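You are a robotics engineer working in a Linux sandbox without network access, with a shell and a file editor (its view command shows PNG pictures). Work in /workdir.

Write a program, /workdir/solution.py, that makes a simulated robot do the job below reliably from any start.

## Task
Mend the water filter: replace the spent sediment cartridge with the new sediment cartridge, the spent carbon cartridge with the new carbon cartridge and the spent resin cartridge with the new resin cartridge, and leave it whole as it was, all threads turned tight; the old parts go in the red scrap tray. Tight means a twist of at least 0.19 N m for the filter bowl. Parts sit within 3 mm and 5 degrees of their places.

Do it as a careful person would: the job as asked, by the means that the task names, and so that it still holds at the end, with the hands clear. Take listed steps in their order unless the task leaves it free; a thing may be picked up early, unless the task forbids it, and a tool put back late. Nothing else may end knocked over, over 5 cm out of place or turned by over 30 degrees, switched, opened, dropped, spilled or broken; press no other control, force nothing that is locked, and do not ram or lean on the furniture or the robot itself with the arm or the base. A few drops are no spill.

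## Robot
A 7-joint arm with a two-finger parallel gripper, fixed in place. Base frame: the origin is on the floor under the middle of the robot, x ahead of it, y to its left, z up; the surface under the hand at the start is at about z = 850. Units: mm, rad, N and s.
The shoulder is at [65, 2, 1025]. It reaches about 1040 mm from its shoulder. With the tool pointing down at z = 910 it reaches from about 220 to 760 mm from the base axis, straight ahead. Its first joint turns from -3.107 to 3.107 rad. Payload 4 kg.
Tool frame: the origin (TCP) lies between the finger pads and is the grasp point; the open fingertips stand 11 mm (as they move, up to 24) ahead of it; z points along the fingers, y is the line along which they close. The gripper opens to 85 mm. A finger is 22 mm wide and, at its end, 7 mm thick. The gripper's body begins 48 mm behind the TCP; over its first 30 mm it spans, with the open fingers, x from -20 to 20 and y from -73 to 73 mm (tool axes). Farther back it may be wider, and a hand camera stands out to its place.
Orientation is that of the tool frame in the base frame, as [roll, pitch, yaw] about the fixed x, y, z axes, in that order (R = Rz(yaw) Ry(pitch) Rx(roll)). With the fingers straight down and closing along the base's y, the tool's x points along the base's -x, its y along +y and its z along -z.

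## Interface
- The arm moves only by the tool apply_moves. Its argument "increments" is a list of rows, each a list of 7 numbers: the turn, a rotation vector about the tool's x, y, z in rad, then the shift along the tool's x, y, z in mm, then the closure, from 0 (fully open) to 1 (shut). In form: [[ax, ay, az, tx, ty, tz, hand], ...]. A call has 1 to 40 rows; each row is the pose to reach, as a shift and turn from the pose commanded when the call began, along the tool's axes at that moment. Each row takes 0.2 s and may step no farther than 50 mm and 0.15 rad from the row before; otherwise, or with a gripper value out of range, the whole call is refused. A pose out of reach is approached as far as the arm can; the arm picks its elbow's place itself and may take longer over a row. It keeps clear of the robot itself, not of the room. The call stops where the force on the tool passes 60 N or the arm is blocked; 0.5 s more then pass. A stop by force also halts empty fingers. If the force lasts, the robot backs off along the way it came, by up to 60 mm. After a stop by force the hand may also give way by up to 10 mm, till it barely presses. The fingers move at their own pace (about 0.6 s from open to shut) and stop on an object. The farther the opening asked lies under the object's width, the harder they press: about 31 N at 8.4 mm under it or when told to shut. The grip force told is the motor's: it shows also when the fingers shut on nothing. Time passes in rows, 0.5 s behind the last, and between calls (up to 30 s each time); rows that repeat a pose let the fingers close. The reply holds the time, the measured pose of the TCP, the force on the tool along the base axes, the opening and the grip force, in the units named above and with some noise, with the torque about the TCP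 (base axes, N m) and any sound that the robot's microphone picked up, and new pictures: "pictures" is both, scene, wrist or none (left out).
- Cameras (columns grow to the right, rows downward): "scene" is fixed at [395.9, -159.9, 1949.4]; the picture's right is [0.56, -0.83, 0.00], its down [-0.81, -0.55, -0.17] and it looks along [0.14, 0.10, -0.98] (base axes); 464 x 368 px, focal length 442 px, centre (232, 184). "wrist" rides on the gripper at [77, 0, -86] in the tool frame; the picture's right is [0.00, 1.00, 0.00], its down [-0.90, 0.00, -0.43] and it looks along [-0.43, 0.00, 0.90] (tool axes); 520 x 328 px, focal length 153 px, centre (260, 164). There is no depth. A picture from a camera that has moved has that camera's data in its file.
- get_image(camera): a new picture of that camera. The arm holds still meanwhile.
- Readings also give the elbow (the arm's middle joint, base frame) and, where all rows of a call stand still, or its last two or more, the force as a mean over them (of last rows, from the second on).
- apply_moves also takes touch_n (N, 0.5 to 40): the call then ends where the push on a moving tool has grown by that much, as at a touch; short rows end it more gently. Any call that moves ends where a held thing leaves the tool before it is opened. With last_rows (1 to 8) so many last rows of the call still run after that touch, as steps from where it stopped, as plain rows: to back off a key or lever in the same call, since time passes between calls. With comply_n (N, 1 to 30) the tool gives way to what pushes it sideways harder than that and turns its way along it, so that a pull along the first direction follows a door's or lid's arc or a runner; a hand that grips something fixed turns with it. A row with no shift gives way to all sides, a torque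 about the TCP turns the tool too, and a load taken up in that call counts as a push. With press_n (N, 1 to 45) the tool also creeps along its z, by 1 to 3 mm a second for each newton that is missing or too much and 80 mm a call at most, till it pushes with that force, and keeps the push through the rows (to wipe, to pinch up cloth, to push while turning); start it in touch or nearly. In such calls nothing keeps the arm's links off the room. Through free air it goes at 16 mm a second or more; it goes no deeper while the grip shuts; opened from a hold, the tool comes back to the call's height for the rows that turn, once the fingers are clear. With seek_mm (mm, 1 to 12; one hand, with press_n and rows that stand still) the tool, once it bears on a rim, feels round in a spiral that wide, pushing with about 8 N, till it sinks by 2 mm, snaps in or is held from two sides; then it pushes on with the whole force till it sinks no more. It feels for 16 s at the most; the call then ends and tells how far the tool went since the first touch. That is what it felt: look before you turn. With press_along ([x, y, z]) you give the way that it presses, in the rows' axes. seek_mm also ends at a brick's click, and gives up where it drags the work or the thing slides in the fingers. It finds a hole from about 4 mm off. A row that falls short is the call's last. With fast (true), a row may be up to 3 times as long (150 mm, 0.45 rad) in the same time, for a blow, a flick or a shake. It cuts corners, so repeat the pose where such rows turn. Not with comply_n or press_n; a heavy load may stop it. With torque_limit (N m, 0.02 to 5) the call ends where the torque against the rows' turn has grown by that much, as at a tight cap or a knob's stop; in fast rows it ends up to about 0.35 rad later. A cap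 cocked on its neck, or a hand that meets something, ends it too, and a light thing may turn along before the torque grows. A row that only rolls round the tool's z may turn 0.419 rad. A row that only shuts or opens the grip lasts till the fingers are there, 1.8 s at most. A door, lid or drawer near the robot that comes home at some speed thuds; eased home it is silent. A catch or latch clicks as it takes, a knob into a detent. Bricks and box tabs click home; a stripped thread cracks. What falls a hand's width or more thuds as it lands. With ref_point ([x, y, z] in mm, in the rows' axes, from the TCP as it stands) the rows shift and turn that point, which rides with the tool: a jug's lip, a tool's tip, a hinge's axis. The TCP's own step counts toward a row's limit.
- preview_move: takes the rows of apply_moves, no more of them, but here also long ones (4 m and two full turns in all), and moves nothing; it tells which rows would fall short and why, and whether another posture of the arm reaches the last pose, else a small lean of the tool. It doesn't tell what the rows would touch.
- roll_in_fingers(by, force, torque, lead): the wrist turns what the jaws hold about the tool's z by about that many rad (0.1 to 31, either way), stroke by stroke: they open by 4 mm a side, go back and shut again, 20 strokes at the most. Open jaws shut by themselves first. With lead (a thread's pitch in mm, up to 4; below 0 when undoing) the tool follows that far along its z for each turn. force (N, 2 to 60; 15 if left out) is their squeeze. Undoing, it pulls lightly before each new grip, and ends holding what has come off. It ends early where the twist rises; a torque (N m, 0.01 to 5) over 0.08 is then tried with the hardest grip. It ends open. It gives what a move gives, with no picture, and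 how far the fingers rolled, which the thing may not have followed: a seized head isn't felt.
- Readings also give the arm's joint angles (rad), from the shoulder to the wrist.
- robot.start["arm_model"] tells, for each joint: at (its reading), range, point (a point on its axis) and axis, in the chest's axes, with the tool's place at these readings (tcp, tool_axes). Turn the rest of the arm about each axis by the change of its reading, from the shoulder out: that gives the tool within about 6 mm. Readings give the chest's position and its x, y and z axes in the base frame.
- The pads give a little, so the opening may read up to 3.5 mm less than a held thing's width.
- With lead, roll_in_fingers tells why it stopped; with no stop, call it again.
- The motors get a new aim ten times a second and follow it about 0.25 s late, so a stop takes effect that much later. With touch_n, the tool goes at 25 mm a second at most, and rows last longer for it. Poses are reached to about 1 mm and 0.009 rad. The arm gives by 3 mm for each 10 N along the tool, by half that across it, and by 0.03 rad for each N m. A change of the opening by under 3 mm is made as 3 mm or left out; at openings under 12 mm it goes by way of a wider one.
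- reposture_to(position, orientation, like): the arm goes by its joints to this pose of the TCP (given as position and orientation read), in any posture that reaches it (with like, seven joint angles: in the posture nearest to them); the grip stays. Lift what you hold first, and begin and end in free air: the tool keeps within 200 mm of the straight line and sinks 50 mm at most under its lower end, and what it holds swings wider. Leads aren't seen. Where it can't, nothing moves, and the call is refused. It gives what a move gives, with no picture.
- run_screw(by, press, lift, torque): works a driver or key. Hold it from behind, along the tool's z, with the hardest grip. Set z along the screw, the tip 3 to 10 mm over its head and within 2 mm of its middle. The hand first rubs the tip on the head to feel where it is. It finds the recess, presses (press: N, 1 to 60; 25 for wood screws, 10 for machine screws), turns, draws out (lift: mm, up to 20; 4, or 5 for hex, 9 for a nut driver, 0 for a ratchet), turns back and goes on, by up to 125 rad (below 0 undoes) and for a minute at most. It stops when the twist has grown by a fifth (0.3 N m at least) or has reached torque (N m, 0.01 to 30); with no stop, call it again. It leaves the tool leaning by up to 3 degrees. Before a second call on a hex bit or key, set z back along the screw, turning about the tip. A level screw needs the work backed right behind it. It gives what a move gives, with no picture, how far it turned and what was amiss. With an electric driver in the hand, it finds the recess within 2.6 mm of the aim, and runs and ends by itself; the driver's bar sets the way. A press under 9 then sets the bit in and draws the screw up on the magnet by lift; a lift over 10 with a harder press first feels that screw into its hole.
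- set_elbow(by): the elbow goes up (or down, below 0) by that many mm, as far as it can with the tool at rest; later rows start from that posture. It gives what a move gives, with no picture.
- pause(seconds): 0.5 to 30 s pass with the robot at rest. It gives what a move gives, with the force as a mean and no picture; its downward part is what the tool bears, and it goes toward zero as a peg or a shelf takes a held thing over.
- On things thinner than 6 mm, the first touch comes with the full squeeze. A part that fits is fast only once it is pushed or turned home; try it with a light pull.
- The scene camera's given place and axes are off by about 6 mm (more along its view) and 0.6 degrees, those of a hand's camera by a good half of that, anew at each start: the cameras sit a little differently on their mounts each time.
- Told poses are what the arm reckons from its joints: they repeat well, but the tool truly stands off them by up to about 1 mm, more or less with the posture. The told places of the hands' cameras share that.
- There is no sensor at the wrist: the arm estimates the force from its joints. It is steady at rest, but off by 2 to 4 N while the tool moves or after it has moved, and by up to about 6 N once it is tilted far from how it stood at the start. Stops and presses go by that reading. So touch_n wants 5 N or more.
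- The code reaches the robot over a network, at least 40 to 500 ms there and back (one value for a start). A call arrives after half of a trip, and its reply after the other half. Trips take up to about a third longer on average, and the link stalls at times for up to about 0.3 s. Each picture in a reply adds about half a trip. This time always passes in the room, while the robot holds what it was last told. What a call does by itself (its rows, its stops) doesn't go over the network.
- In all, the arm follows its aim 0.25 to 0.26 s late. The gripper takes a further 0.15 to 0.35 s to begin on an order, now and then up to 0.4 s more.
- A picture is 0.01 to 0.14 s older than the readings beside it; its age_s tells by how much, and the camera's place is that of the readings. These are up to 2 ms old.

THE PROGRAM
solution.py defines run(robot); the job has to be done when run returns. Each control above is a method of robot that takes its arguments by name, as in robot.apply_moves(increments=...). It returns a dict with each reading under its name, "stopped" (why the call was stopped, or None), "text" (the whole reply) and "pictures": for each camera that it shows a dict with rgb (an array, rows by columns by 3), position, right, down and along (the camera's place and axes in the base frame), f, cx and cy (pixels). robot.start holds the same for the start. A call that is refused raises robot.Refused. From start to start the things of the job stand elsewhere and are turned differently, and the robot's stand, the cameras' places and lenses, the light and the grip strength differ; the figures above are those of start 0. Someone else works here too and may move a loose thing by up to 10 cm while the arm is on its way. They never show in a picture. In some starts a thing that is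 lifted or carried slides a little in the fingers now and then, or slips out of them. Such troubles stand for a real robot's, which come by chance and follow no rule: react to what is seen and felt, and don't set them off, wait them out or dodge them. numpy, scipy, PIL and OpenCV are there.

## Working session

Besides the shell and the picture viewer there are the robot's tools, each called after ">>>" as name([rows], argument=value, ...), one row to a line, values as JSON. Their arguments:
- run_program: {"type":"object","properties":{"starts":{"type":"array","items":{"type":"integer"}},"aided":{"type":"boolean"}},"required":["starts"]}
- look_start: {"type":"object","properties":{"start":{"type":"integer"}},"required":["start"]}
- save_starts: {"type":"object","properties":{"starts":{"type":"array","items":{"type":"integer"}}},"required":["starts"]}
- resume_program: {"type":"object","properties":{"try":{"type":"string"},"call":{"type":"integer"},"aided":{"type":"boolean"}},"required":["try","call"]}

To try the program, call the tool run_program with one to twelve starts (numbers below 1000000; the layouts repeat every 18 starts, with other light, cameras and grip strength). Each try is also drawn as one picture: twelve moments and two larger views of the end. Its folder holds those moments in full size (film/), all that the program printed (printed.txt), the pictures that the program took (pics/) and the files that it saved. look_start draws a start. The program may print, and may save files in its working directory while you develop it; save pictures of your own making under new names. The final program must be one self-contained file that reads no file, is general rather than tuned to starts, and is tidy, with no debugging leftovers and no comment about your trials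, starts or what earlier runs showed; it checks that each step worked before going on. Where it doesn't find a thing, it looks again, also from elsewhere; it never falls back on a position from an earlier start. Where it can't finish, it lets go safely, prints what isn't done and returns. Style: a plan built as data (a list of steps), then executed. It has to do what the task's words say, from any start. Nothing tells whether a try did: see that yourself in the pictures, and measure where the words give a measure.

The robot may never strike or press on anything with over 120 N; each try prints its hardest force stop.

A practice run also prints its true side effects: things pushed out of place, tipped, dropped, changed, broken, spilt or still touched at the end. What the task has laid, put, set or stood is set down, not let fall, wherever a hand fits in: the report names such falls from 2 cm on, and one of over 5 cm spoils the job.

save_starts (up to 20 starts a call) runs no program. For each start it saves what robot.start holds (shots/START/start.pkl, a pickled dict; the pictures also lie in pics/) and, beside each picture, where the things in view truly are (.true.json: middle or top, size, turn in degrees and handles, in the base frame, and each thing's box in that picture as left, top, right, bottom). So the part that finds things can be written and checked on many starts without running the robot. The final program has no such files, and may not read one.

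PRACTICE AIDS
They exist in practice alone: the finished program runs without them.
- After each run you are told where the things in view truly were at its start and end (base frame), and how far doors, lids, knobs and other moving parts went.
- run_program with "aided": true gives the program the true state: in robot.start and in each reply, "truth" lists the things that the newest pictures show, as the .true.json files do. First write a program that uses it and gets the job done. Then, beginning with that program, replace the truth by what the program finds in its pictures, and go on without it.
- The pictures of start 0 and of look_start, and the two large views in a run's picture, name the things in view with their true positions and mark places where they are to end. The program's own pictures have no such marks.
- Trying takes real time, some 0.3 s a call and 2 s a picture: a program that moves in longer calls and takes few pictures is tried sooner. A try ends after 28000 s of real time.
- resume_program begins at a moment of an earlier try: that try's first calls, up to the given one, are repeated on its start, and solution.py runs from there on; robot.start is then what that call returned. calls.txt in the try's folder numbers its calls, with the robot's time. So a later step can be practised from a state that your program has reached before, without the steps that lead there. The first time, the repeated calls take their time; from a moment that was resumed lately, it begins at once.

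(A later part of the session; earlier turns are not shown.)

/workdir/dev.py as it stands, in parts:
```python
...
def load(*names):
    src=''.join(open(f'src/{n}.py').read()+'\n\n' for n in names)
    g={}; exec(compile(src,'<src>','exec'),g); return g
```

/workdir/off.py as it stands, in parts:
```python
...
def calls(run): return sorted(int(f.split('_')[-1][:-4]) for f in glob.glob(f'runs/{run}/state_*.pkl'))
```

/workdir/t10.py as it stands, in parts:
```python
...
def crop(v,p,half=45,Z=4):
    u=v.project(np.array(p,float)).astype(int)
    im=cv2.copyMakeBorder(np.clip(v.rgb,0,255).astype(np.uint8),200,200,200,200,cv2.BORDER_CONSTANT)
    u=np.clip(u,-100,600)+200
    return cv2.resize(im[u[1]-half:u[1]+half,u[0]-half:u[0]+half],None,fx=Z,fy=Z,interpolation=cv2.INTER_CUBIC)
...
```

View /workdir/v/a.png

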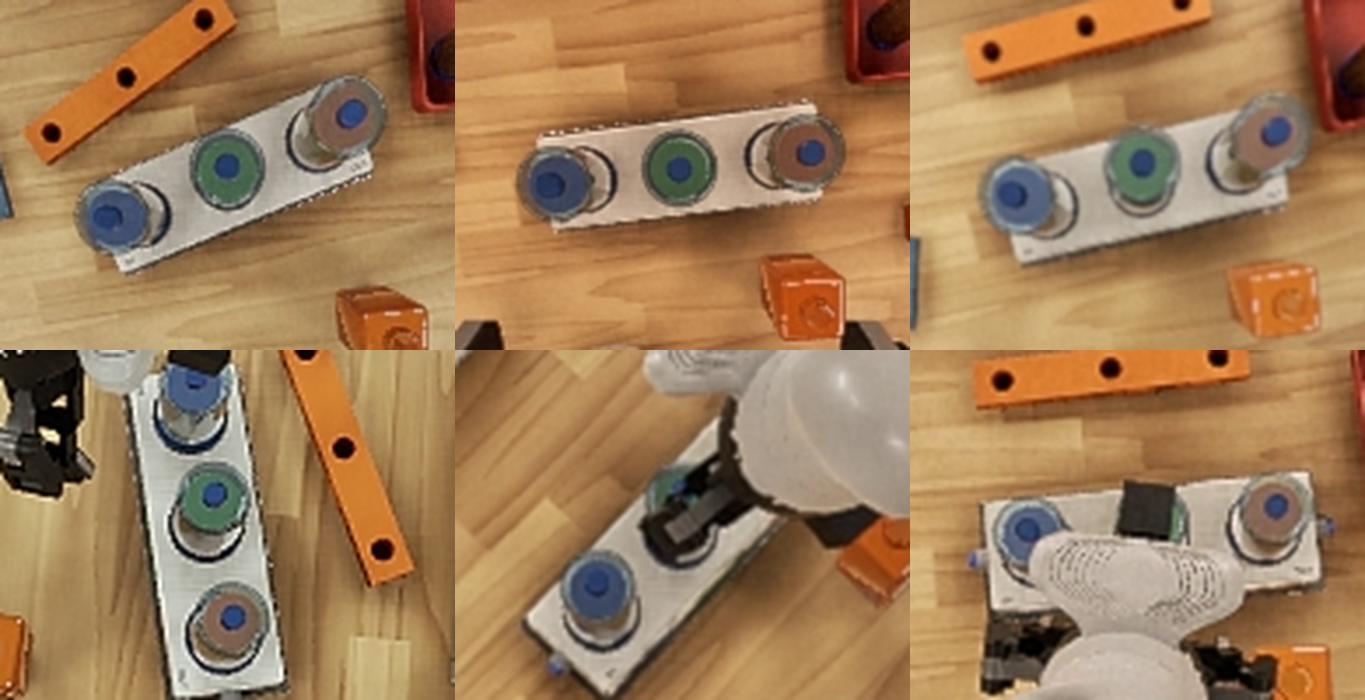

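```bash
cd /workdir && cp final_027.py solution.py; awk '/unscrew the sed/{f=1} f' runs/028_start102/log.txt | cut -c1-200 | grep -v "view #" | sed -n 5,48p; sed -n 45,112p runs/027_start102/calls.txt | awk '{printf "%s:%s:%s ",$1,$2,substr($4,1,3)}'; ls runs/027_start102/film
```

```text
  71.2 arm #48 [731.7 13.3 1083.9] z[0.17 0.01 -0.99] o68.4 F[1 0 -0] M-0.06 q[0.11 0.85 0.44 0.46 -0.36 1.69 -1.40]  
  71.2 measure sediment bowl 0.95 77 [735.7 13.4 885.4] h49.6  ERR[-0.3 0.4 -1.3] tilt0
  74.3 arm #50 [733.8 13.2 1027.3] z[0.08 0.00 -1.00] o68.4 F[1 -0 1] M-0.03 q[0.10 0.94 0.43 0.45 -0.36 1.70 -1.40]  
  74.3 measure sediment bowl 0.96 78 [735.6 13.2 885.3] h49.6  ERR[-0.4 0.2 -1.4] tilt0
  75.4 arm #52 [734.7 13.4 1027.5] z[0.08 0.00 -1.00] o68.4 F[2 -0 0] M-0.09 q[0.10 0.96 0.43 0.40 -0.36 1.74 -1.41]  
  78.2 arm #53 [735.1 13.7 976.9] z[-0.00 -0.01 -1.00] o68.4 F[0 0 1] M-0.02 q[0.09 1.05 0.42 0.36 -0.36 1.76 -1.43]  
  78.2 measure sediment bowl 0.95 77 [735.9 12.9 885.7] h49.6  ERR[-0.1 -0.1 -1.0] tilt0
  79.3 arm #55 [735.6 12.3 977.6] z[-0.00 -0.01 -1.00] o68.4 F[0 1 0] M0.05 q[0.08 1.06 0.42 0.34 -0.36 1.77 -1.42]  
  81.0 arm #56 [735.5 13.5 978.3] z[0.00 -0.00 -1.00] o49.2 F[0 2 2] M-0.03 q[0.09 1.05 0.42 0.36 -0.36 1.75 -1.42]  
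  83.4 arm #57 [735.3 13.4 978.7] z[0.00 0.00 -1.00] o49.2 F[-0 2 3] M-0.17 q[0.07 1.04 0.30 0.36 -0.27 1.74 -0.44]  
  85.5 arm #58 [735.3 13.1 979.2] z[-0.00 0.00 -1.00] o49.2 F[-0 1 -7] M-0.06 q[0.04 1.05 0.20 0.34 -0.18 1.76 0.54]  
  87.5 arm #59 [735.6 12.9 979.7] z[-0.00 0.00 -1.00] o49.2 F[-0 -0 -2] M-0.03 q[0.03 1.06 0.09 0.31 -0.09 1.77 1.52]  
  88.7 arm #60 [736.2 12.8 981.5] z[0.00 0.00 -1.00] o68.4 F[2 -1 1] M-0.06 q[0.03 1.06 0.09 0.31 -0.08 1.77 1.52]  
  92.5 arm #61 [734.8 13.2 979.1] z[0.00 -0.00 -1.00] o68.0 F[2 0 0] M-0.15 q[0.06 1.04 0.27 0.36 -0.23 1.74 -0.44]  
  94.8 arm #62 [735.9 13.9 980.7] z[0.01 -0.00 -1.00] o68.4 F[2 -0 -0] M-0.03 q[0.08 1.05 0.36 0.35 -0.31 1.75 -1.43]  
  96.5 arm #63 [735.5 13.6 980.0] z[0.00 0.00 -1.00] o49.6 F[2 -1 0] M-0.02 q[0.07 1.05 0.36 0.34 -0.31 1.76 -1.43]  
  98.5 arm #64 [735.4 13.5 980.5] z[-0.00 0.00 -1.00] o49.6 F[-2 1 -4] M-0.09 q[0.06 1.06 0.26 0.32 -0.23 1.77 -0.46]  
 100.6 arm #65 [735.4 13.2 981.0] z[-0.00 0.00 -1.00] o49.6 F[-2 0 -4] M-0.18 q[0.04 1.06 0.15 0.32 -0.14 1.77 0.53]  
 102.6 arm #66 [735.7 13.1 981.5] z[-0.00 0.00 -1.00] o49.6 F[-5 -0 -5] M-0.10 q[0.03 1.07 0.06 0.30 -0.05 1.77 1.52]  
 105.0 arm #67 [735.6 13.2 981.7] z[0.00 -0.00 -1.00] o68.0 F[1 0 -1] M-0.01 q[0.03 1.06 0.06 0.31 -0.05 1.77 1.52]  
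 108.6 arm #68 [735.4 13.9 982.9] z[0.00 0.01 -1.00] o68.0 F[1 0 1] M0.00 q[0.05 1.06 0.21 0.32 -0.19 1.77 -0.34]  
 111.2 arm #69 [736.3 13.4 981.8] z[0.01 -0.00 -1.00] o68.0 F[1 1 0] M-0.01 q[0.07 1.05 0.31 0.35 -0.27 1.75 -1.44]  
 113.0 arm #70 [735.3 13.5 982.0] z[0.01 -0.00 -1.00] o50.0 F[1 0 0] M0.04 q[0.07 1.04 0.31 0.35 -0.27 1.75 -1.44]  
 115.1 arm #71 [735.4 13.5 982.5] z[0.01 -0.00 -1.00] o50.0 F[-0 1 -7] M-0.11 q[0.05 1.04 0.21 0.36 -0.18 1.74 -0.45]  
 117.1 arm #72 [735.5 13.5 983.0] z[0.00 0.00 -1.00] o50.0 F[3 -0 -3] M-0.02 q[0.03 1.05 0.10 0.33 -0.09 1.76 0.53]  
 119.1 arm #73 [735.3 13.3 983.5] z[-0.00 -0.00 -1.00] o50.0 F[4 -0 -4] M-0.10 q[0.02 1.06 -0.00 0.30 0.00 1.77 1.51]  
 120.7 arm #74 [735.4 13.2 983.7] z[-0.00 -0.00 -1.00] o68.0 F[2 0 1] M-0.11 q[0.02 1.06 -0.00 0.30 0.00 1.78 1.51]  
 124.3 arm #75 [735.9 13.8 984.3] z[0.01 -0.00 -1.00] o68.0 F[1 1 -1] M-0.10 q[0.05 1.05 0.18 0.33 -0.15 1.76 -0.35]  
 127.0 arm #76 [735.5 13.7 983.3] z[0.01 -0.00 -1.00] o68.0 F[1 -0 1] M-0.08 q[0.07 1.04 0.28 0.35 -0.25 1.75 -1.44]  
 128.7 arm #77 [735.3 13.6 983.3] z[0.01 -0.00 -1.00] o49.6 F[1 -0 0] M-0.07 q[0.06 1.04 0.28 0.35 -0.25 1.75 -1.44]  
 130.7 arm #78 [735.1 13.4 983.8] z[0.00 0.01 -1.00] o49.6 F[2 0 -7] M-0.07 q[0.04 1.04 0.18 0.34 -0.16 1.76 -0.46]  
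 132.7 arm #79 [735.4 13.3 984.0] z[0.00 0.01 -1.00] o49.6 F[4 1 -3] M-0.14 q[0.02 1.06 0.07 0.31 -0.07 1.77 0.52]  
 134.8 arm #80 [734.9 13.6 984.7] z[-0.00 0.00 -1.00] o49.6 F[7 0 -5] M-0.11 q[0.01 1.06 -0.02 0.30 0.02 1.78 1.51]  
 136.3 arm #81 [735.1 13.3 984.9] z[-0.00 0.00 -1.00] o68.8 F[1 1 0] M-0.10 q[0.01 1.07 -0.02 0.29 0.02 1.79 1.51]  
 140.0 arm #82 [735.7 13.6 985.5] z[0.01 -0.01 -1.00] o68.4 F[1 -0 0] M-0.02 q[0.04 1.04 0.15 0.34 -0.13 1.75 -0.35]  
 142.6 arm #83 [735.2 13.3 984.8] z[0.00 0.00 -1.00] o68.8 F[2 0 0] M-0.09 q[0.05 1.05 0.25 0.33 -0.23 1.77 -1.45]  
 144.2 arm #84 [735.4 13.2 984.8] z[0.00 0.00 -1.00] o48.8 F[1 0 0] M-0.08 q[0.05 1.05 0.25 0.32 -0.23 1.77 -1.45]  
 146.3 arm #85 [735.6 13.3 985.3] z[-0.00 0.00 -1.00] o48.8 F[-2 1 -6] M-0.17 q[0.04 1.06 0.16 0.29 -0.15 1.79 -0.47]  
 148.3 arm #86 [735.8 13.4 985.9] z[-0.00 0.00 -1.00] o48.8 F[2 2 -4] M-0.11 q[0.02 1.07 0.07 0.27 -0.07 1.80 0.52]  
 150.4 arm #87 [734.8 14.1 986.4] z[-0.00 0.00 -1.00] o48.8 F[3 2 -5] M-0.16 q[0.02 1.07 -0.02 0.28 0.02 1.80 1.50]  
 152.4 arm #88 [734.9 14.1 986.5] z[-0.00 0.00 -1.00] o68.0 F[1 -0 -0] M-0.15 q[0.02 1.07 -0.02 0.27 0.02 1.80 1.51]  
 156.0 arm #89 [735.7 13.5 987.4] z[0.01 -0.00 -1.00] o68.0 F[1 1 1] M-0.13 q[0.04 1.04 0.14 0.33 -0.13 1.76 -0.35]  
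 158.6 arm #90 [735.3 12.7 986.2] z[0.01 0.00 -1.00] o68.0 F[1 0 -1] M-0.03 q[0.05 1.04 0.25 0.34 -0.22 1.76 -1.45]  
 160.4 arm #91 [734.9 12.6 986.2] z[0.01 0.00 -1.00] o49.6 F[-2 0 0] M-0.07 q[0.05 1.04 0.25 0.33 -0.22 1.76 -1.45]  
45:64.3:get 46:66.8:app 47:66.9:get 48:70.9:app 49:70.9:get 50:73.8:app 51:73.8:get 52:74.9:app 53:77.6:app 54:77.7:get 55:78.8:app 56:80.6:app 57:82.6:app 58:84.6:app 59:86.8:app 60:88.9:app 61:92.4:app 62:95.0:app 63:96.7:app 64:98.7:app 65:100.8:app 66:102.8:app 67:104.4:app 68:108.0:app 69:110.5:app 70:112.2:app 71:114.2:app 72:116.3:app 73:118.3:app 74:119.9:app 75:123.7:app 76:126.0:app 77:127.1:app 78:128.9:app 79:130.9:app 80:133.0:app 81:135.0:app 82:136.6:app 83:140.3:app 84:142.8:app 85:144.5:app 86:146.6:app 87:148.6:app 88:150.7:app 89:152.5:app 90:156.2:app 91:158.8:app 92:160.4:app 93:162.5:app 94:165.0:app 95:165.0:get 96:166.3:app 97:168.4:app 98:171.3:app 99:171.4:get 100:172.4:app 101:174.4:app 102:174.5:get 103:175.5:app 104:178.4:app 105:178.4:get 106:178.6:get 107:179.8:app 108:181.8:app 109:181.9:get 110:184.7:app 111:184.8:get 112:184.9:get 00_0s.png
01_31s.png
02_78s.png
03_118s.png
04_168s.png
05_243s.png
06_396s.png
07_561s.png
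08_690s.png
09_808s.png
10_993s.png
11_1034s.png
```

```bash
cd /workdir && ls runs/027_start102/pics | grep png | sed -n 20,45p | tr '\n' ' '; python3 - <<'EOF'
from PIL import Image
import glob
d='runs/027_start102/'
o=Image.new('RGB',(1380,860))
for k,f in enumerate(['02_78s','03_118s','04_168s']):
    im=Image.open(d+f'film/{f}.png').convert('RGB'); print(im.size)
    w,h=im.size; s=h/368
    o.paste(im.crop((int(200*s),int(120*s),int(340*s),int(250*s))).resize((460,430),Image.LANCZOS),(460*k,0))
o.save('v/a.png')
EOF
```

```text
044_wrist.png 047_wrist.png 050_wrist.png 052_wrist.png 053_scene.png 055_wrist.png 058_wrist.png 060_wrist.png 064_wrist.png 116_wrist.png 121_wrist.png 124_wrist.png 128_wrist.png 129_wrist.png 132_wrist.png 134_wrist.png 135_scene.png 137_wrist.png 139_wrist.png 143_wrist.png 145_wrist.png 148_wrist.png 152_wrist.png 155_wrist.png 156_wrist.png 159_wrist.png (640, 400)
(640, 400)
(640, 400)
```

```bash
cd /workdir && python3 - <<'EOF'
from PIL import Image
import glob
d='runs/027_start102/'
o=Image.new('RGB',(1380,860))
for k,f in enumerate(['02_78s','03_118s','04_168s']):
    im=Image.open(d+f'film/{f}.png').convert('RGB')
    o.paste(im.crop((290,130,450,280)).resize((460,430),Image.LANCZOS),(460*k,0))
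for k,f in enumerate(['064','116','124']):
    im=Image.open(d+f'pics/{f}_wrist.png').convert('RGB')
    o.paste(im.crop((110,30,410,310)).resize((460,430),Image.LANCZOS),(460*k,430))
o.save('v/a.png')
EOF
```

```text
(no output)
```

View /workdir/v/a.png

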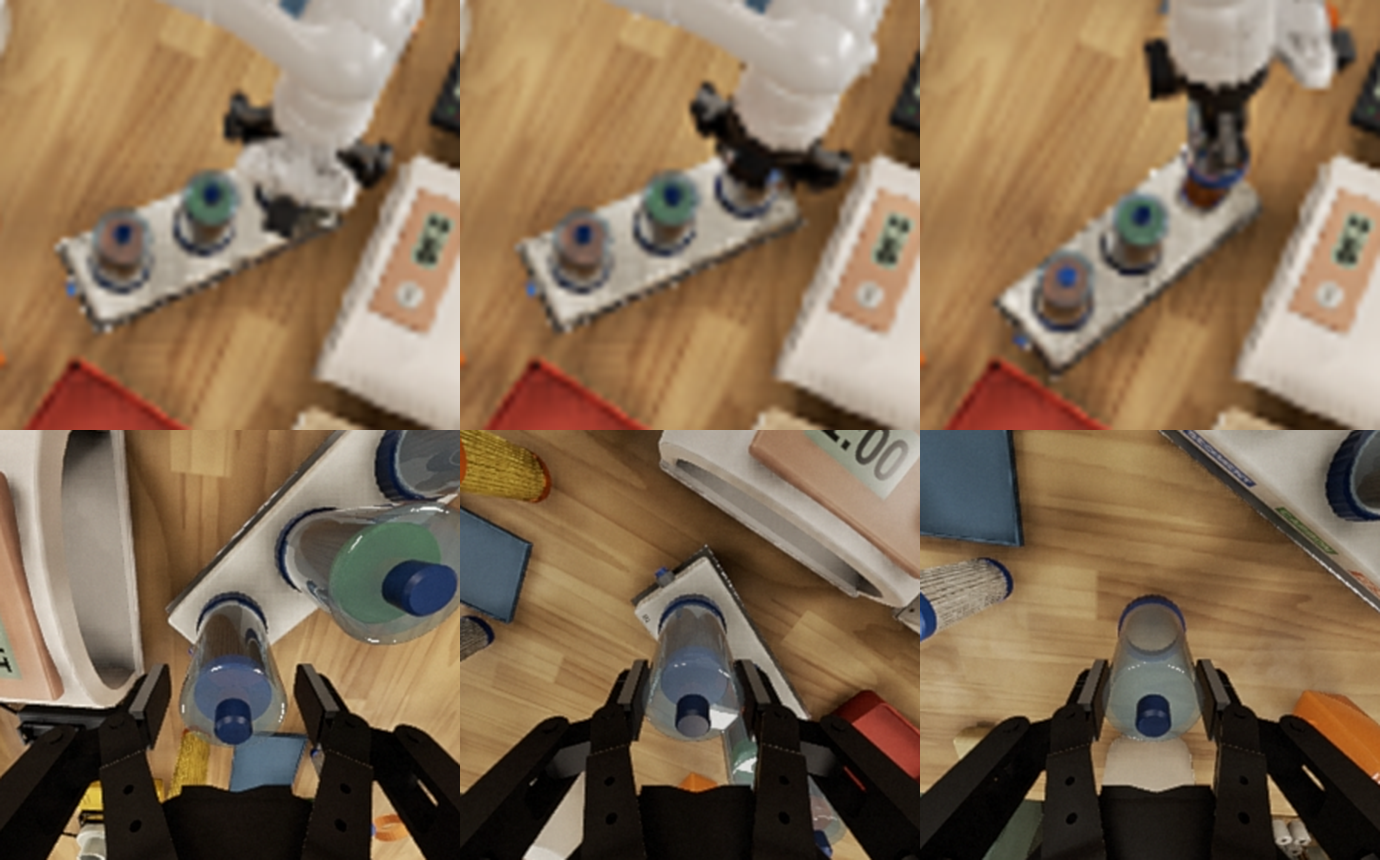

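```bash
cd /workdir && cat > solution.py <<'EOF'
def run(robot):
    s=robot.start
    print(s['text'][:900])
    r=robot.get_image(camera='scene')
    print([(t['name'],t['centre'],t.get('turn'),t.get('tilt')) for t in r['truth'] if 'filter' in t['name']])
EOF
cp solution.py probe.py
```

```text
(no output)
```

>>> resume_program(try="027_start102", call=88, aided=true)

```text
start 102: the program ran to its end; ended at 151 s after 1 calls; force stops 0; side effects: wfilter bowl is still touched; picture: runs/029_start102/film.png
truly, at the start (base frame, mm): water filter base middle [682.0, -50.0, 876.0], turned -130.0 degrees; new sediment cartridge middle [593.0, 203.0, 896.0], turned -36.0 degrees; new carbon cartridge middle [587.0, 323.0, 896.0], turned 63.0 degrees; new resin cartridge middle [765.0, 188.0, 896.0], turned 22.0 degrees; steady bar middle [682.0, -50.0, 995.0], turned -130.0 degrees; filter bowl middle [736.0, 13.0, 943.0], turned -130.0 degrees; filter bowl middle [682.0, -50.0, 943.0], turned -130.0 degrees; filter bowl middle [629.0, -112.0, 943.0], turned -130.0 degrees; spent sediment cartridge middle [736.0, 13.0, 932.0], turned -130.0 degrees; spent carbon cartridge middle [682.0, -50.0, 932.0], turned -130.0 degrees; spent resin cartridge middle [629.0, -112.0, 932.0], turned -130.0 degrees; red scrap tray top [675.0, -316.0, 854.0], turned -99.0 degrees; toilet roll middle [385.0, 40.0, 900.0], turned -77.0 degrees; guest soap middle [385.0, 240.0, 862.0], turned -88.0 degrees; amber shade middle [445.0, 360.0, 857.0], turned -89.0 degrees; empty shampoo bottle middle [485.0, -140.0, 907.0], turned -93.0 degrees
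truly, at the end (base frame, mm): water filter base middle [683.0, -50.0, 877.0], turned -130.0 degrees; new sediment cartridge middle [593.0, 203.0, 896.0], turned -36.0 degrees; new carbon cartridge middle [587.0, 323.0, 896.0], turned 63.0 degrees; new resin cartridge middle [765.0, 188.0, 896.0], turned 22.0 degrees; steady bar middle [492.0, -301.0, 858.0], turned -130.0 degrees; filter bowl middle [737.0, 12.0, 950.0], turned 11.0 degrees; filter bowl middle [684.0, -50.0, 943.0], turned -130.0 degrees; filter bowl middle [631.0, -113.0, 943.0], turned -130.0 degrees; spent sediment cartridge middle [737.0, 12.0, 933.0], turned -130.0 degrees; spent carbon cartridge middle [684.0, -50.0, 933.0], turned -130.0 degrees; spent resin cartridge middle [630.0, -113.0, 933.0], turned -130.0 degrees; red scrap tray top [675.0, -316.0, 854.0], turned -99.0 degrees; nail lamp start button middle [867.0, -51.0, 958.0], slid to -0.0 (shut 0.0, open 3.0); nail lamp middle [900.0, -15.0, 903.0], turned -90.0 degrees; battery charger middle [895.0, 185.0, 869.0], turned -90.0 degrees; nail lamp cord middle [1005.0, 62.0, 878.0]
truly, parts that move: nail lamp start button slides from 0 (shut) to 3 (open) mm: -0 at the start, -0 to -0 on the way, -0 at the end
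clock: 150.7
position: [737.3, 11.5, 986.9]
orientation: [-3.133, -0.003, 1.518]
contact_force: [-5.2, -1.6, -4.5]
moment: [0.09, -0.45, -0.1]
opening: 48.8
finger_force: 28.1
joint angles: [0.021, 1.114, 0.079, 0.18, -0.077, 1.857, 1.511]
elbow: [438.1, 1.9, 1209.9]
joints allow a turn about the tool's z of: [4.538, -1.571]
chest position: [0.1, -0.1, 1025.0]
chest axes: [[1.0, 0.0, 0.0], [0.0, 1.0, 0.0001], [0.0, -0.0001, 1.0]]
[('water filter base', [683.0, -50.0, 877.0], None, 1), ('filter bowl', [737.0, 12.0, 950.0], None, 1), ('filter bowl', [684.0, -50.0, 943.0], None, 1), ('filter bowl', [631.0, -113.0, 943.0], None, 1)]
```

>>> resume_program(try="027_start102", call=93, aided=true)

```text
start 102: the program ran to its end; ended at 163 s after 1 calls; force stops 0; side effects: wfilter bowl is still touched; picture: runs/030_start102/film.png
truly, at the start (base frame, mm): water filter base middle [682.0, -50.0, 876.0], turned -130.0 degrees; new sediment cartridge middle [593.0, 203.0, 896.0], turned -36.0 degrees; new carbon cartridge middle [587.0, 323.0, 896.0], turned 63.0 degrees; new resin cartridge middle [765.0, 188.0, 896.0], turned 22.0 degrees; steady bar middle [682.0, -50.0, 995.0], turned -130.0 degrees; filter bowl middle [736.0, 13.0, 943.0], turned -130.0 degrees; filter bowl middle [682.0, -50.0, 943.0], turned -130.0 degrees; filter bowl middle [629.0, -112.0, 943.0], turned -130.0 degrees; spent sediment cartridge middle [736.0, 13.0, 932.0], turned -130.0 degrees; spent carbon cartridge middle [682.0, -50.0, 932.0], turned -130.0 degrees; spent resin cartridge middle [629.0, -112.0, 932.0], turned -130.0 degrees; red scrap tray top [675.0, -316.0, 854.0], turned -99.0 degrees; toilet roll middle [385.0, 40.0, 900.0], turned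 -77.0 degrees; guest soap middle [385.0, 240.0, 862.0], turned -88.0 degrees; amber shade middle [445.0, 360.0, 857.0], turned -89.0 degrees; empty shampoo bottle middle [485.0, -140.0, 907.0], turned -93.0 degrees
truly, at the end (base frame, mm): water filter base middle [683.0, -50.0, 876.0], turned -130.0 degrees; new sediment cartridge middle [593.0, 203.0, 896.0], turned -36.0 degrees; new carbon cartridge middle [587.0, 323.0, 896.0], turned 63.0 degrees; new resin cartridge middle [765.0, 188.0, 896.0], turned 22.0 degrees; steady bar middle [492.0, -301.0, 858.0], turned -130.0 degrees; filter bowl middle [736.0, 13.0, 954.0], turned 69.0 degrees; filter bowl middle [683.0, -50.0, 943.0], turned -130.0 degrees; filter bowl middle [629.0, -112.0, 943.0], turned -130.0 degrees; spent sediment cartridge middle [736.0, 13.0, 932.0], turned -130.0 degrees; spent carbon cartridge middle [682.0, -49.0, 932.0], turned -130.0 degrees; spent resin cartridge middle [629.0, -112.0, 932.0], turned -130.0 degrees; red scrap tray top [675.0, -316.0, 854.0], turned -99.0 degrees; nail lamp start button middle [867.0, -51.0, 958.0], slid to -0.0 (shut 0.0, open 3.0); nail lamp middle [900.0, -15.0, 903.0], turned -90.0 degrees; battery charger middle [895.0, 185.0, 869.0], turned -90.0 degrees; nail lamp cord middle [1005.0, 62.0, 878.0]
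truly, parts that move: nail lamp start button slides from 0 (shut) to 3 (open) mm: -0 at the start, -0 to -0 on the way, -0 at the end
clock: 162.5
position: [735.9, 13.3, 990.0]
orientation: [-3.142, 0.003, -0.478]
contact_force: [2.3, 0.4, -1.4]
moment: [-0.11, 0.14, -0.03]
opening: 49.6
finger_force: 28.2
joint angles: [0.038, 1.086, 0.195, 0.23, -0.18, 1.833, -0.471]
elbow: [433.1, 8.9, 1219.9]
joints allow a turn about the tool's z of: [2.618, -3.491]
chest position: [0.2, -0.1, 1025.0]
chest axes: [[1.0, 0.0, -0.0001], [0.0, 1.0, 0.0001], [0.0001, -0.0001, 1.0]]
[('water filter base', [683.0, -50.0, 876.0], None, 0), ('filter bowl', [736.0, 13.0, 954.0], None, 0), ('filter bowl', [683.0, -50.0, 943.0], None, 0), ('filter bowl', [629.0, -112.0, 943.0], None, 0)]
```

>>> resume_program(try="027_start102", call=94, aided=true)

```text
start 102: the program ran to its end; ended at 165 s after 1 calls; force stops 0; side effects: wfilter bowl is still touched; picture: runs/031_start102/film.png
truly, at the start (base frame, mm): water filter base middle [682.0, -50.0, 876.0], turned -130.0 degrees; new sediment cartridge middle [593.0, 203.0, 896.0], turned -36.0 degrees; new carbon cartridge middle [587.0, 323.0, 896.0], turned 63.0 degrees; new resin cartridge middle [765.0, 188.0, 896.0], turned 22.0 degrees; steady bar middle [682.0, -50.0, 995.0], turned -130.0 degrees; filter bowl middle [736.0, 13.0, 943.0], turned -130.0 degrees; filter bowl middle [682.0, -50.0, 943.0], turned -130.0 degrees; filter bowl middle [629.0, -112.0, 943.0], turned -130.0 degrees; spent sediment cartridge middle [736.0, 13.0, 932.0], turned -130.0 degrees; spent carbon cartridge middle [682.0, -50.0, 932.0], turned -130.0 degrees; spent resin cartridge middle [629.0, -112.0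, 932.0], turned -130.0 degrees; red scrap tray top [675.0, -316.0, 854.0], turned -99.0 degrees; toilet roll middle [385.0, 40.0, 900.0], turned -77.0 degrees; guest soap middle [385.0, 240.0, 862.0], turned -88.0 degrees; amber shade middle [445.0, 360.0, 857.0], turned -89.0 degrees; empty shampoo bottle middle [485.0, -140.0, 907.0], turned -93.0 degrees
truly, at the end (base frame, mm): water filter base middle [683.0, -50.0, 876.0], turned -130.0 degrees; new sediment cartridge middle [593.0, 203.0, 896.0], turned -36.0 degrees; new carbon cartridge middle [587.0, 323.0, 896.0], turned 63.0 degrees; new resin cartridge middle [765.0, 188.0, 896.0], turned 22.0 degrees; steady bar middle [492.0, -301.0, 858.0], turned -130.0 degrees; filter bowl middle [735.0, 12.0, 963.0], turned 126.0 degrees; filter bowl middle [683.0, -50.0, 943.0], turned -130.0 degrees; filter bowl middle [629.0, -112.0, 943.0], turned -130.0 degrees; spent sediment cartridge middle [736.0, 13.0, 932.0], turned -130.0 degrees; spent carbon cartridge middle [682.0, -49.0, 932.0], turned -130.0 degrees; spent resin cartridge middle [629.0, -112.0, 932.0], turned -130.0 degrees; red scrap tray top [675.0, -316.0, 854.0], turned -99.0 degrees; nail lamp start button middle [867.0, -51.0, 958.0], slid to -0.0 (shut 0.0, open 3.0); nail lamp middle [900.0, -15.0, 903.0], turned -90.0 degrees; battery charger middle [895.0, 185.0, 869.0], turned -90.0 degrees; nail lamp cord middle [1005.0, 62.0, 878.0]
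truly, parts that move: nail lamp start button slides from 0 (shut) to 3 (open) mm: -0 at the start, -0 to -0 on the way, -0 at the end
clock: 164.5
position: [735.7, 13.1, 999.4]
orientation: [3.14, 0.002, 0.518]
contact_force: [0.8, 1.1, -1.8]
moment: [-0.17, 0.09, -0.11]
opening: 49.6
finger_force: 28.2
joint angles: [0.028, 1.107, 0.129, 0.152, -0.119, 1.885, 0.511]
elbow: [437.1, 4.9, 1212.9]
joints allow a turn about the tool's z of: [3.491, -2.443]
chest position: [0.1, -0.0, 1025.0]
chest axes: [[1.0, 0.0, 0.0], [0.0, 1.0, 0.0], [0.0, 0.0, 1.0]]
[('water filter base', [683.0, -50.0, 876.0], None, 0), ('filter bowl', [735.0, 12.0, 963.0], None, 0), ('filter bowl', [683.0, -50.0, 943.0], None, 0), ('filter bowl', [629.0, -112.0, 943.0], None, 0)]
```

>>> resume_program(try="027_start102", call=96, aided=true)

```text
start 102: the program ran to its end; ended at 166 s after 1 calls; force stops 0; side effects: wfilter bowl is still touched; picture: runs/032_start102/film.png
truly, at the start (base frame, mm): water filter base middle [682.0, -50.0, 876.0], turned -130.0 degrees; new sediment cartridge middle [593.0, 203.0, 896.0], turned -36.0 degrees; new carbon cartridge middle [587.0, 323.0, 896.0], turned 63.0 degrees; new resin cartridge middle [765.0, 188.0, 896.0], turned 22.0 degrees; steady bar middle [682.0, -50.0, 995.0], turned -130.0 degrees; filter bowl middle [736.0, 13.0, 943.0], turned -130.0 degrees; filter bowl middle [682.0, -50.0, 943.0], turned -130.0 degrees; filter bowl middle [629.0, -112.0, 943.0], turned -130.0 degrees; spent sediment cartridge middle [736.0, 13.0, 932.0], turned -130.0 degrees; spent carbon cartridge middle [682.0, -50.0, 932.0], turned -130.0 degrees; spent resin cartridge middle [629.0, -112.0, 932.0], turned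 -130.0 degrees; red scrap tray top [675.0, -316.0, 854.0], turned -99.0 degrees; toilet roll middle [385.0, 40.0, 900.0], turned -77.0 degrees; guest soap middle [385.0, 240.0, 862.0], turned -88.0 degrees; amber shade middle [445.0, 360.0, 857.0], turned -89.0 degrees; empty shampoo bottle middle [485.0, -140.0, 907.0], turned -93.0 degrees
truly, at the end (base frame, mm): water filter base middle [683.0, -50.0, 876.0], turned -130.0 degrees; new sediment cartridge middle [593.0, 203.0, 896.0], turned -36.0 degrees; new carbon cartridge middle [587.0, 323.0, 896.0], turned 63.0 degrees; new resin cartridge middle [765.0, 188.0, 896.0], turned 22.0 degrees; steady bar middle [492.0, -301.0, 858.0], turned -130.0 degrees; filter bowl middle [732.0, 12.0, 979.0], turned 126.0 degrees; filter bowl middle [683.0, -50.0, 943.0], turned -130.0 degrees; filter bowl middle [629.0, -112.0, 943.0], turned -130.0 degrees; spent sediment cartridge middle [735.0, 13.0, 932.0], turned -130.0 degrees; spent carbon cartridge middle [682.0, -49.0, 932.0], turned -130.0 degrees; spent resin cartridge middle [629.0, -112.0, 932.0], turned -130.0 degrees; red scrap tray top [675.0, -316.0, 854.0], turned -99.0 degrees; nail lamp start button middle [867.0, -51.0, 958.0], slid to -0.0 (shut 0.0, open 3.0); nail lamp middle [900.0, -15.0, 903.0], turned -90.0 degrees; battery charger middle [895.0, 185.0, 869.0], turned -90.0 degrees; nail lamp cord middle [1005.0, 62.0, 878.0]
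truly, parts that move: nail lamp start button slides from 0 (shut) to 3 (open) mm: -0 at the start, -0 to -0 on the way, -0 at the end
clock: 165.8
position: [730.7, 13.0, 1015.1]
orientation: [3.121, -0.042, 0.522]
contact_force: [1.3, 0.5, -1.4]
moment: [-0.14, 0.17, 0.03]
opening: 49.6
finger_force: 28.2
joint angles: [0.04, 0.974, 0.126, 0.393, -0.11, 1.731, 0.531]
elbow: [409.1, 7.9, 1259.9]
joints allow a turn about the tool's z of: [3.665, -2.618]
chest position: [0.1, -0.0, 1025.0]
chest axes: [[1.0, 0.0, 0.0], [0.0, 1.0, 0.0], [0.0, 0.0, 1.0]]
[('water filter base', [683.0, -50.0, 876.0], None, 0), ('filter bowl', [732.0, 12.0, 979.0], None, 3), ('filter bowl', [683.0, -50.0, 943.0], None, 0), ('filter bowl', [629.0, -112.0, 943.0], None, 0)]
```

>>> resume_program(try="027_start102", call=97, aided=true)

```text
start 102: the program ran to its end; ended at 168 s after 1 calls; force stops 0; side effects: wfilter bowl is still touched; picture: runs/033_start102/film.png
truly, at the start (base frame, mm): water filter base middle [682.0, -50.0, 876.0], turned -130.0 degrees; new sediment cartridge middle [593.0, 203.0, 896.0], turned -36.0 degrees; new carbon cartridge middle [587.0, 323.0, 896.0], turned 63.0 degrees; new resin cartridge middle [765.0, 188.0, 896.0], turned 22.0 degrees; steady bar middle [682.0, -50.0, 995.0], turned -130.0 degrees; filter bowl middle [736.0, 13.0, 943.0], turned -130.0 degrees; filter bowl middle [682.0, -50.0, 943.0], turned -130.0 degrees; filter bowl middle [629.0, -112.0, 943.0], turned -130.0 degrees; spent sediment cartridge middle [736.0, 13.0, 932.0], turned -130.0 degrees; spent carbon cartridge middle [682.0, -50.0, 932.0], turned -130.0 degrees; spent resin cartridge middle [629.0, -112.0, 932.0], turned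 -130.0 degrees; red scrap tray top [675.0, -316.0, 854.0], turned -99.0 degrees; toilet roll middle [385.0, 40.0, 900.0], turned -77.0 degrees; guest soap middle [385.0, 240.0, 862.0], turned -88.0 degrees; amber shade middle [445.0, 360.0, 857.0], turned -89.0 degrees; empty shampoo bottle middle [485.0, -140.0, 907.0], turned -93.0 degrees
truly, at the end (base frame, mm): water filter base middle [683.0, -50.0, 876.0], turned -130.0 degrees; new sediment cartridge middle [593.0, 203.0, 896.0], turned -36.0 degrees; new carbon cartridge middle [587.0, 323.0, 896.0], turned 63.0 degrees; new resin cartridge middle [765.0, 188.0, 896.0], turned 22.0 degrees; steady bar middle [492.0, -301.0, 858.0], turned -130.0 degrees; filter bowl middle [727.0, 12.0, 1053.0], turned 126.0 degrees; filter bowl middle [683.0, -50.0, 943.0], turned -130.0 degrees; filter bowl middle [629.0, -112.0, 943.0], turned -130.0 degrees; spent sediment cartridge middle [736.0, 13.0, 932.0], turned -130.0 degrees; spent carbon cartridge middle [682.0, -49.0, 932.0], turned -130.0 degrees; spent resin cartridge middle [629.0, -112.0, 932.0], turned -130.0 degrees; red scrap tray top [675.0, -316.0, 854.0], turned -99.0 degrees; nail lamp start button middle [867.0, -51.0, 958.0], slid to -0.0 (shut 0.0, open 3.0); nail lamp middle [900.0, -15.0, 903.0], turned -90.0 degrees; battery charger middle [895.0, 185.0, 869.0], turned -90.0 degrees; empty shampoo bottle middle [485.0, -140.0, 907.0], turned -93.0 degrees
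truly, parts that move: nail lamp start button slides from 0 (shut) to 3 (open) mm: -0 at the start, -0 to -0 on the way, -0 at the end
clock: 168.0
position: [722.1, 13.0, 1089.4]
orientation: [3.079, -0.119, 0.525]
contact_force: [1.3, 0.1, -2.2]
moment: [-0.06, 0.13, -0.12]
opening: 49.6
finger_force: 28.2
joint angles: [0.038, 0.876, 0.124, 0.363, -0.105, 1.772, 0.527]
elbow: [384.1, 6.9, 1293.9]
joints allow a turn about the tool's z of: [3.665, -2.618]
chest position: [0.1, -0.0, 1025.0]
chest axes: [[1.0, 0.0, 0.0], [0.0, 1.0, 0.0], [0.0, 0.0, 1.0]]
[('water filter base', [683.0, -50.0, 876.0], None, 0), ('filter bowl', [727.0, 12.0, 1053.0], None, 8), ('filter bowl', [683.0, -50.0, 943.0], None, 0), ('filter bowl', [629.0, -112.0, 943.0], None, 0)]
```

```bash
cd /workdir && cp final_027.py solution.py && python3 - <<'EOF'
from PIL import Image,ImageDraw
import json,numpy as np
d='runs/027_start102/pics/'
o=Image.new('RGB',(1500,700))
for k,f in enumerate(['064','116']):
    im=Image.open(d+f+'_wrist.png').convert('RGB').resize((1300,820),Image.LANCZOS); j=json.load(open(d+f+'_wrist.json')); dr=ImageDraw.Draw(im); print({k:j[k] for k in j if k in('position','along','age_s')})
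    for (x,y,a),c in (((682,-50,-130),'lime'),((697,-63,-116),'magenta')):
        a=np.radians(a); u=np.array([np.cos(a),np.sin(a),0]); v=np.array([-u[1],u[0],0]); pts=[]
        for s,t in ((1,1),(1,-1),(-1,-1),(-1,1),(1,1)):
            p=np.array([x,y,886.])+134*s*u+46*t*v-j['position']; z=p@j['along']
            pts.append((2.5*(j['cx']+j['f']*(p@j['right'])/z),2.5*(j['cy']+j['f']*(p@j['down'])/z)))
        dr.line(pts,fill=c,width=2)
    o.paste(im.crop((275,60,1025,760)),(750*k,0))
o.save('v/a.png')
EOF
python3 - <<'EOF'
import glob
# durations of calls that come right before a picture after unscrewing, for all tries
for d in sorted(glob.glob('/workdir/runs/027_start*')):
    L=[l.split() for l in open(d+'/calls.txt')]; t=[float(l[1]) for l in L]; n=[l[3] for l in L]
    out=[]; run=0
    for k in range(1,len(L)):
        if n[k]=='apply_moves': run+=1
        else:
            if run>25: out.append(' '.join('%.1f'%(t[i]-t[i-1]) for i in range(k-4,k)))
            run=0
    print(d[-3:],' | '.join(out))
EOF
```

```text
{'position': [742.0, -63.0, 1062.7], 'along': [-0.0337, 0.4328, -0.9009], 'age_s': 0.039}
{'position': [802.3, 51.4, 1078.3], 'along': [-0.3744, -0.2128, -0.9026], 'age_s': 0.049}
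100 2.5 2.0 2.3 2.2 | 2.6 1.9 2.2 2.3 | 1.1 2.1 2.2 3.0
101 1.0 1.7 2.1 2.0 | 2.6 1.7 2.1 2.0 | 1.0 1.7 2.2 2.1
102 2.6 1.6 2.1 2.5 | 2.5 1.7 2.1 2.0 | 2.5 1.7 2.0 2.1
103 2.7 1.7 2.1 2.1 | 2.4 1.7 2.1 2.1 | 2.6 1.8 2.1 2.0
104 2.6 2.0 2.0 2.1 | 2.6 1.9 2.1 2.0 | 2.5 1.7 2.1 2.0
105 2.6 1.7 2.1 2.1 | 2.6 1.9 2.0 2.1 | 2.8 1.9 2.0 2.1
106 2.9 2.1 2.4 2.4 | 3.0 2.0 2.4 2.6 | 2.9 2.1 2.4 2.4
107 2.4 1.9 2.1 2.1 | 2.6 1.7 2.1 2.0 | 2.6 1.7 2.1 2.0
108 2.6 1.7 2.1 2.0 | 2.6 1.7 2.2 2.0 | 2.7 1.7 2.0 2.1
109 2.8 2.1 2.3 2.3 | 2.7 1.9 2.2 2.3 | 1.2 1.9 2.2 2.3
110 2.8 1.8 2.3 2.2 | 2.7 2.1 2.2 2.3 | 2.8 2.0 2.3 2.2
111 2.6 1.7 2.1 2.1 | 2.6 1.7 2.1 2.0 | 0.9 1.8 2.0 2.1
```

View /workdir/v/a.png

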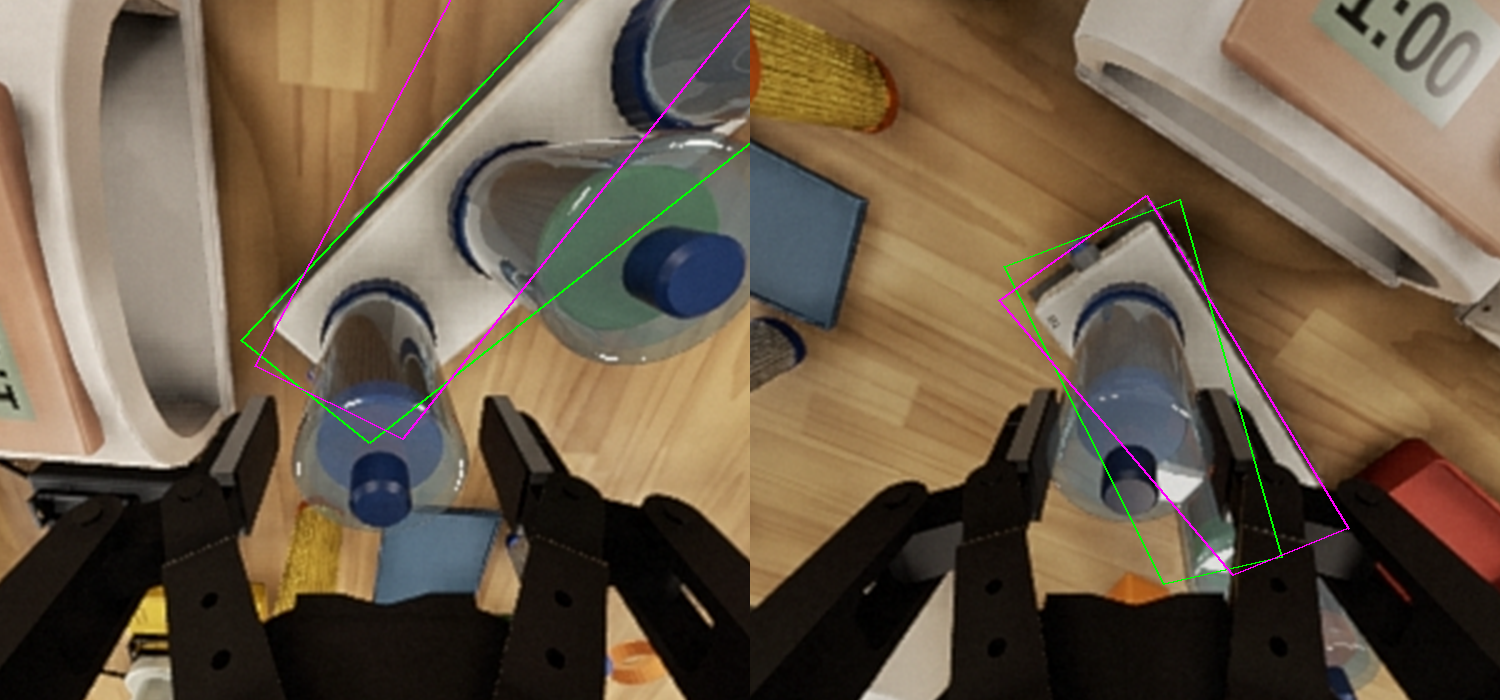

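```bash
cd /workdir && cmp solution.py final_027.py && echo same; cat > chk.py <<'EOF'
import sys,glob
for d in sorted(glob.glob(f'runs/{sys.argv[1]}_start*')): print(d, open(d+'/printed.txt').read().strip().replace('\n',' | '))
EOF
```

```text
same
```

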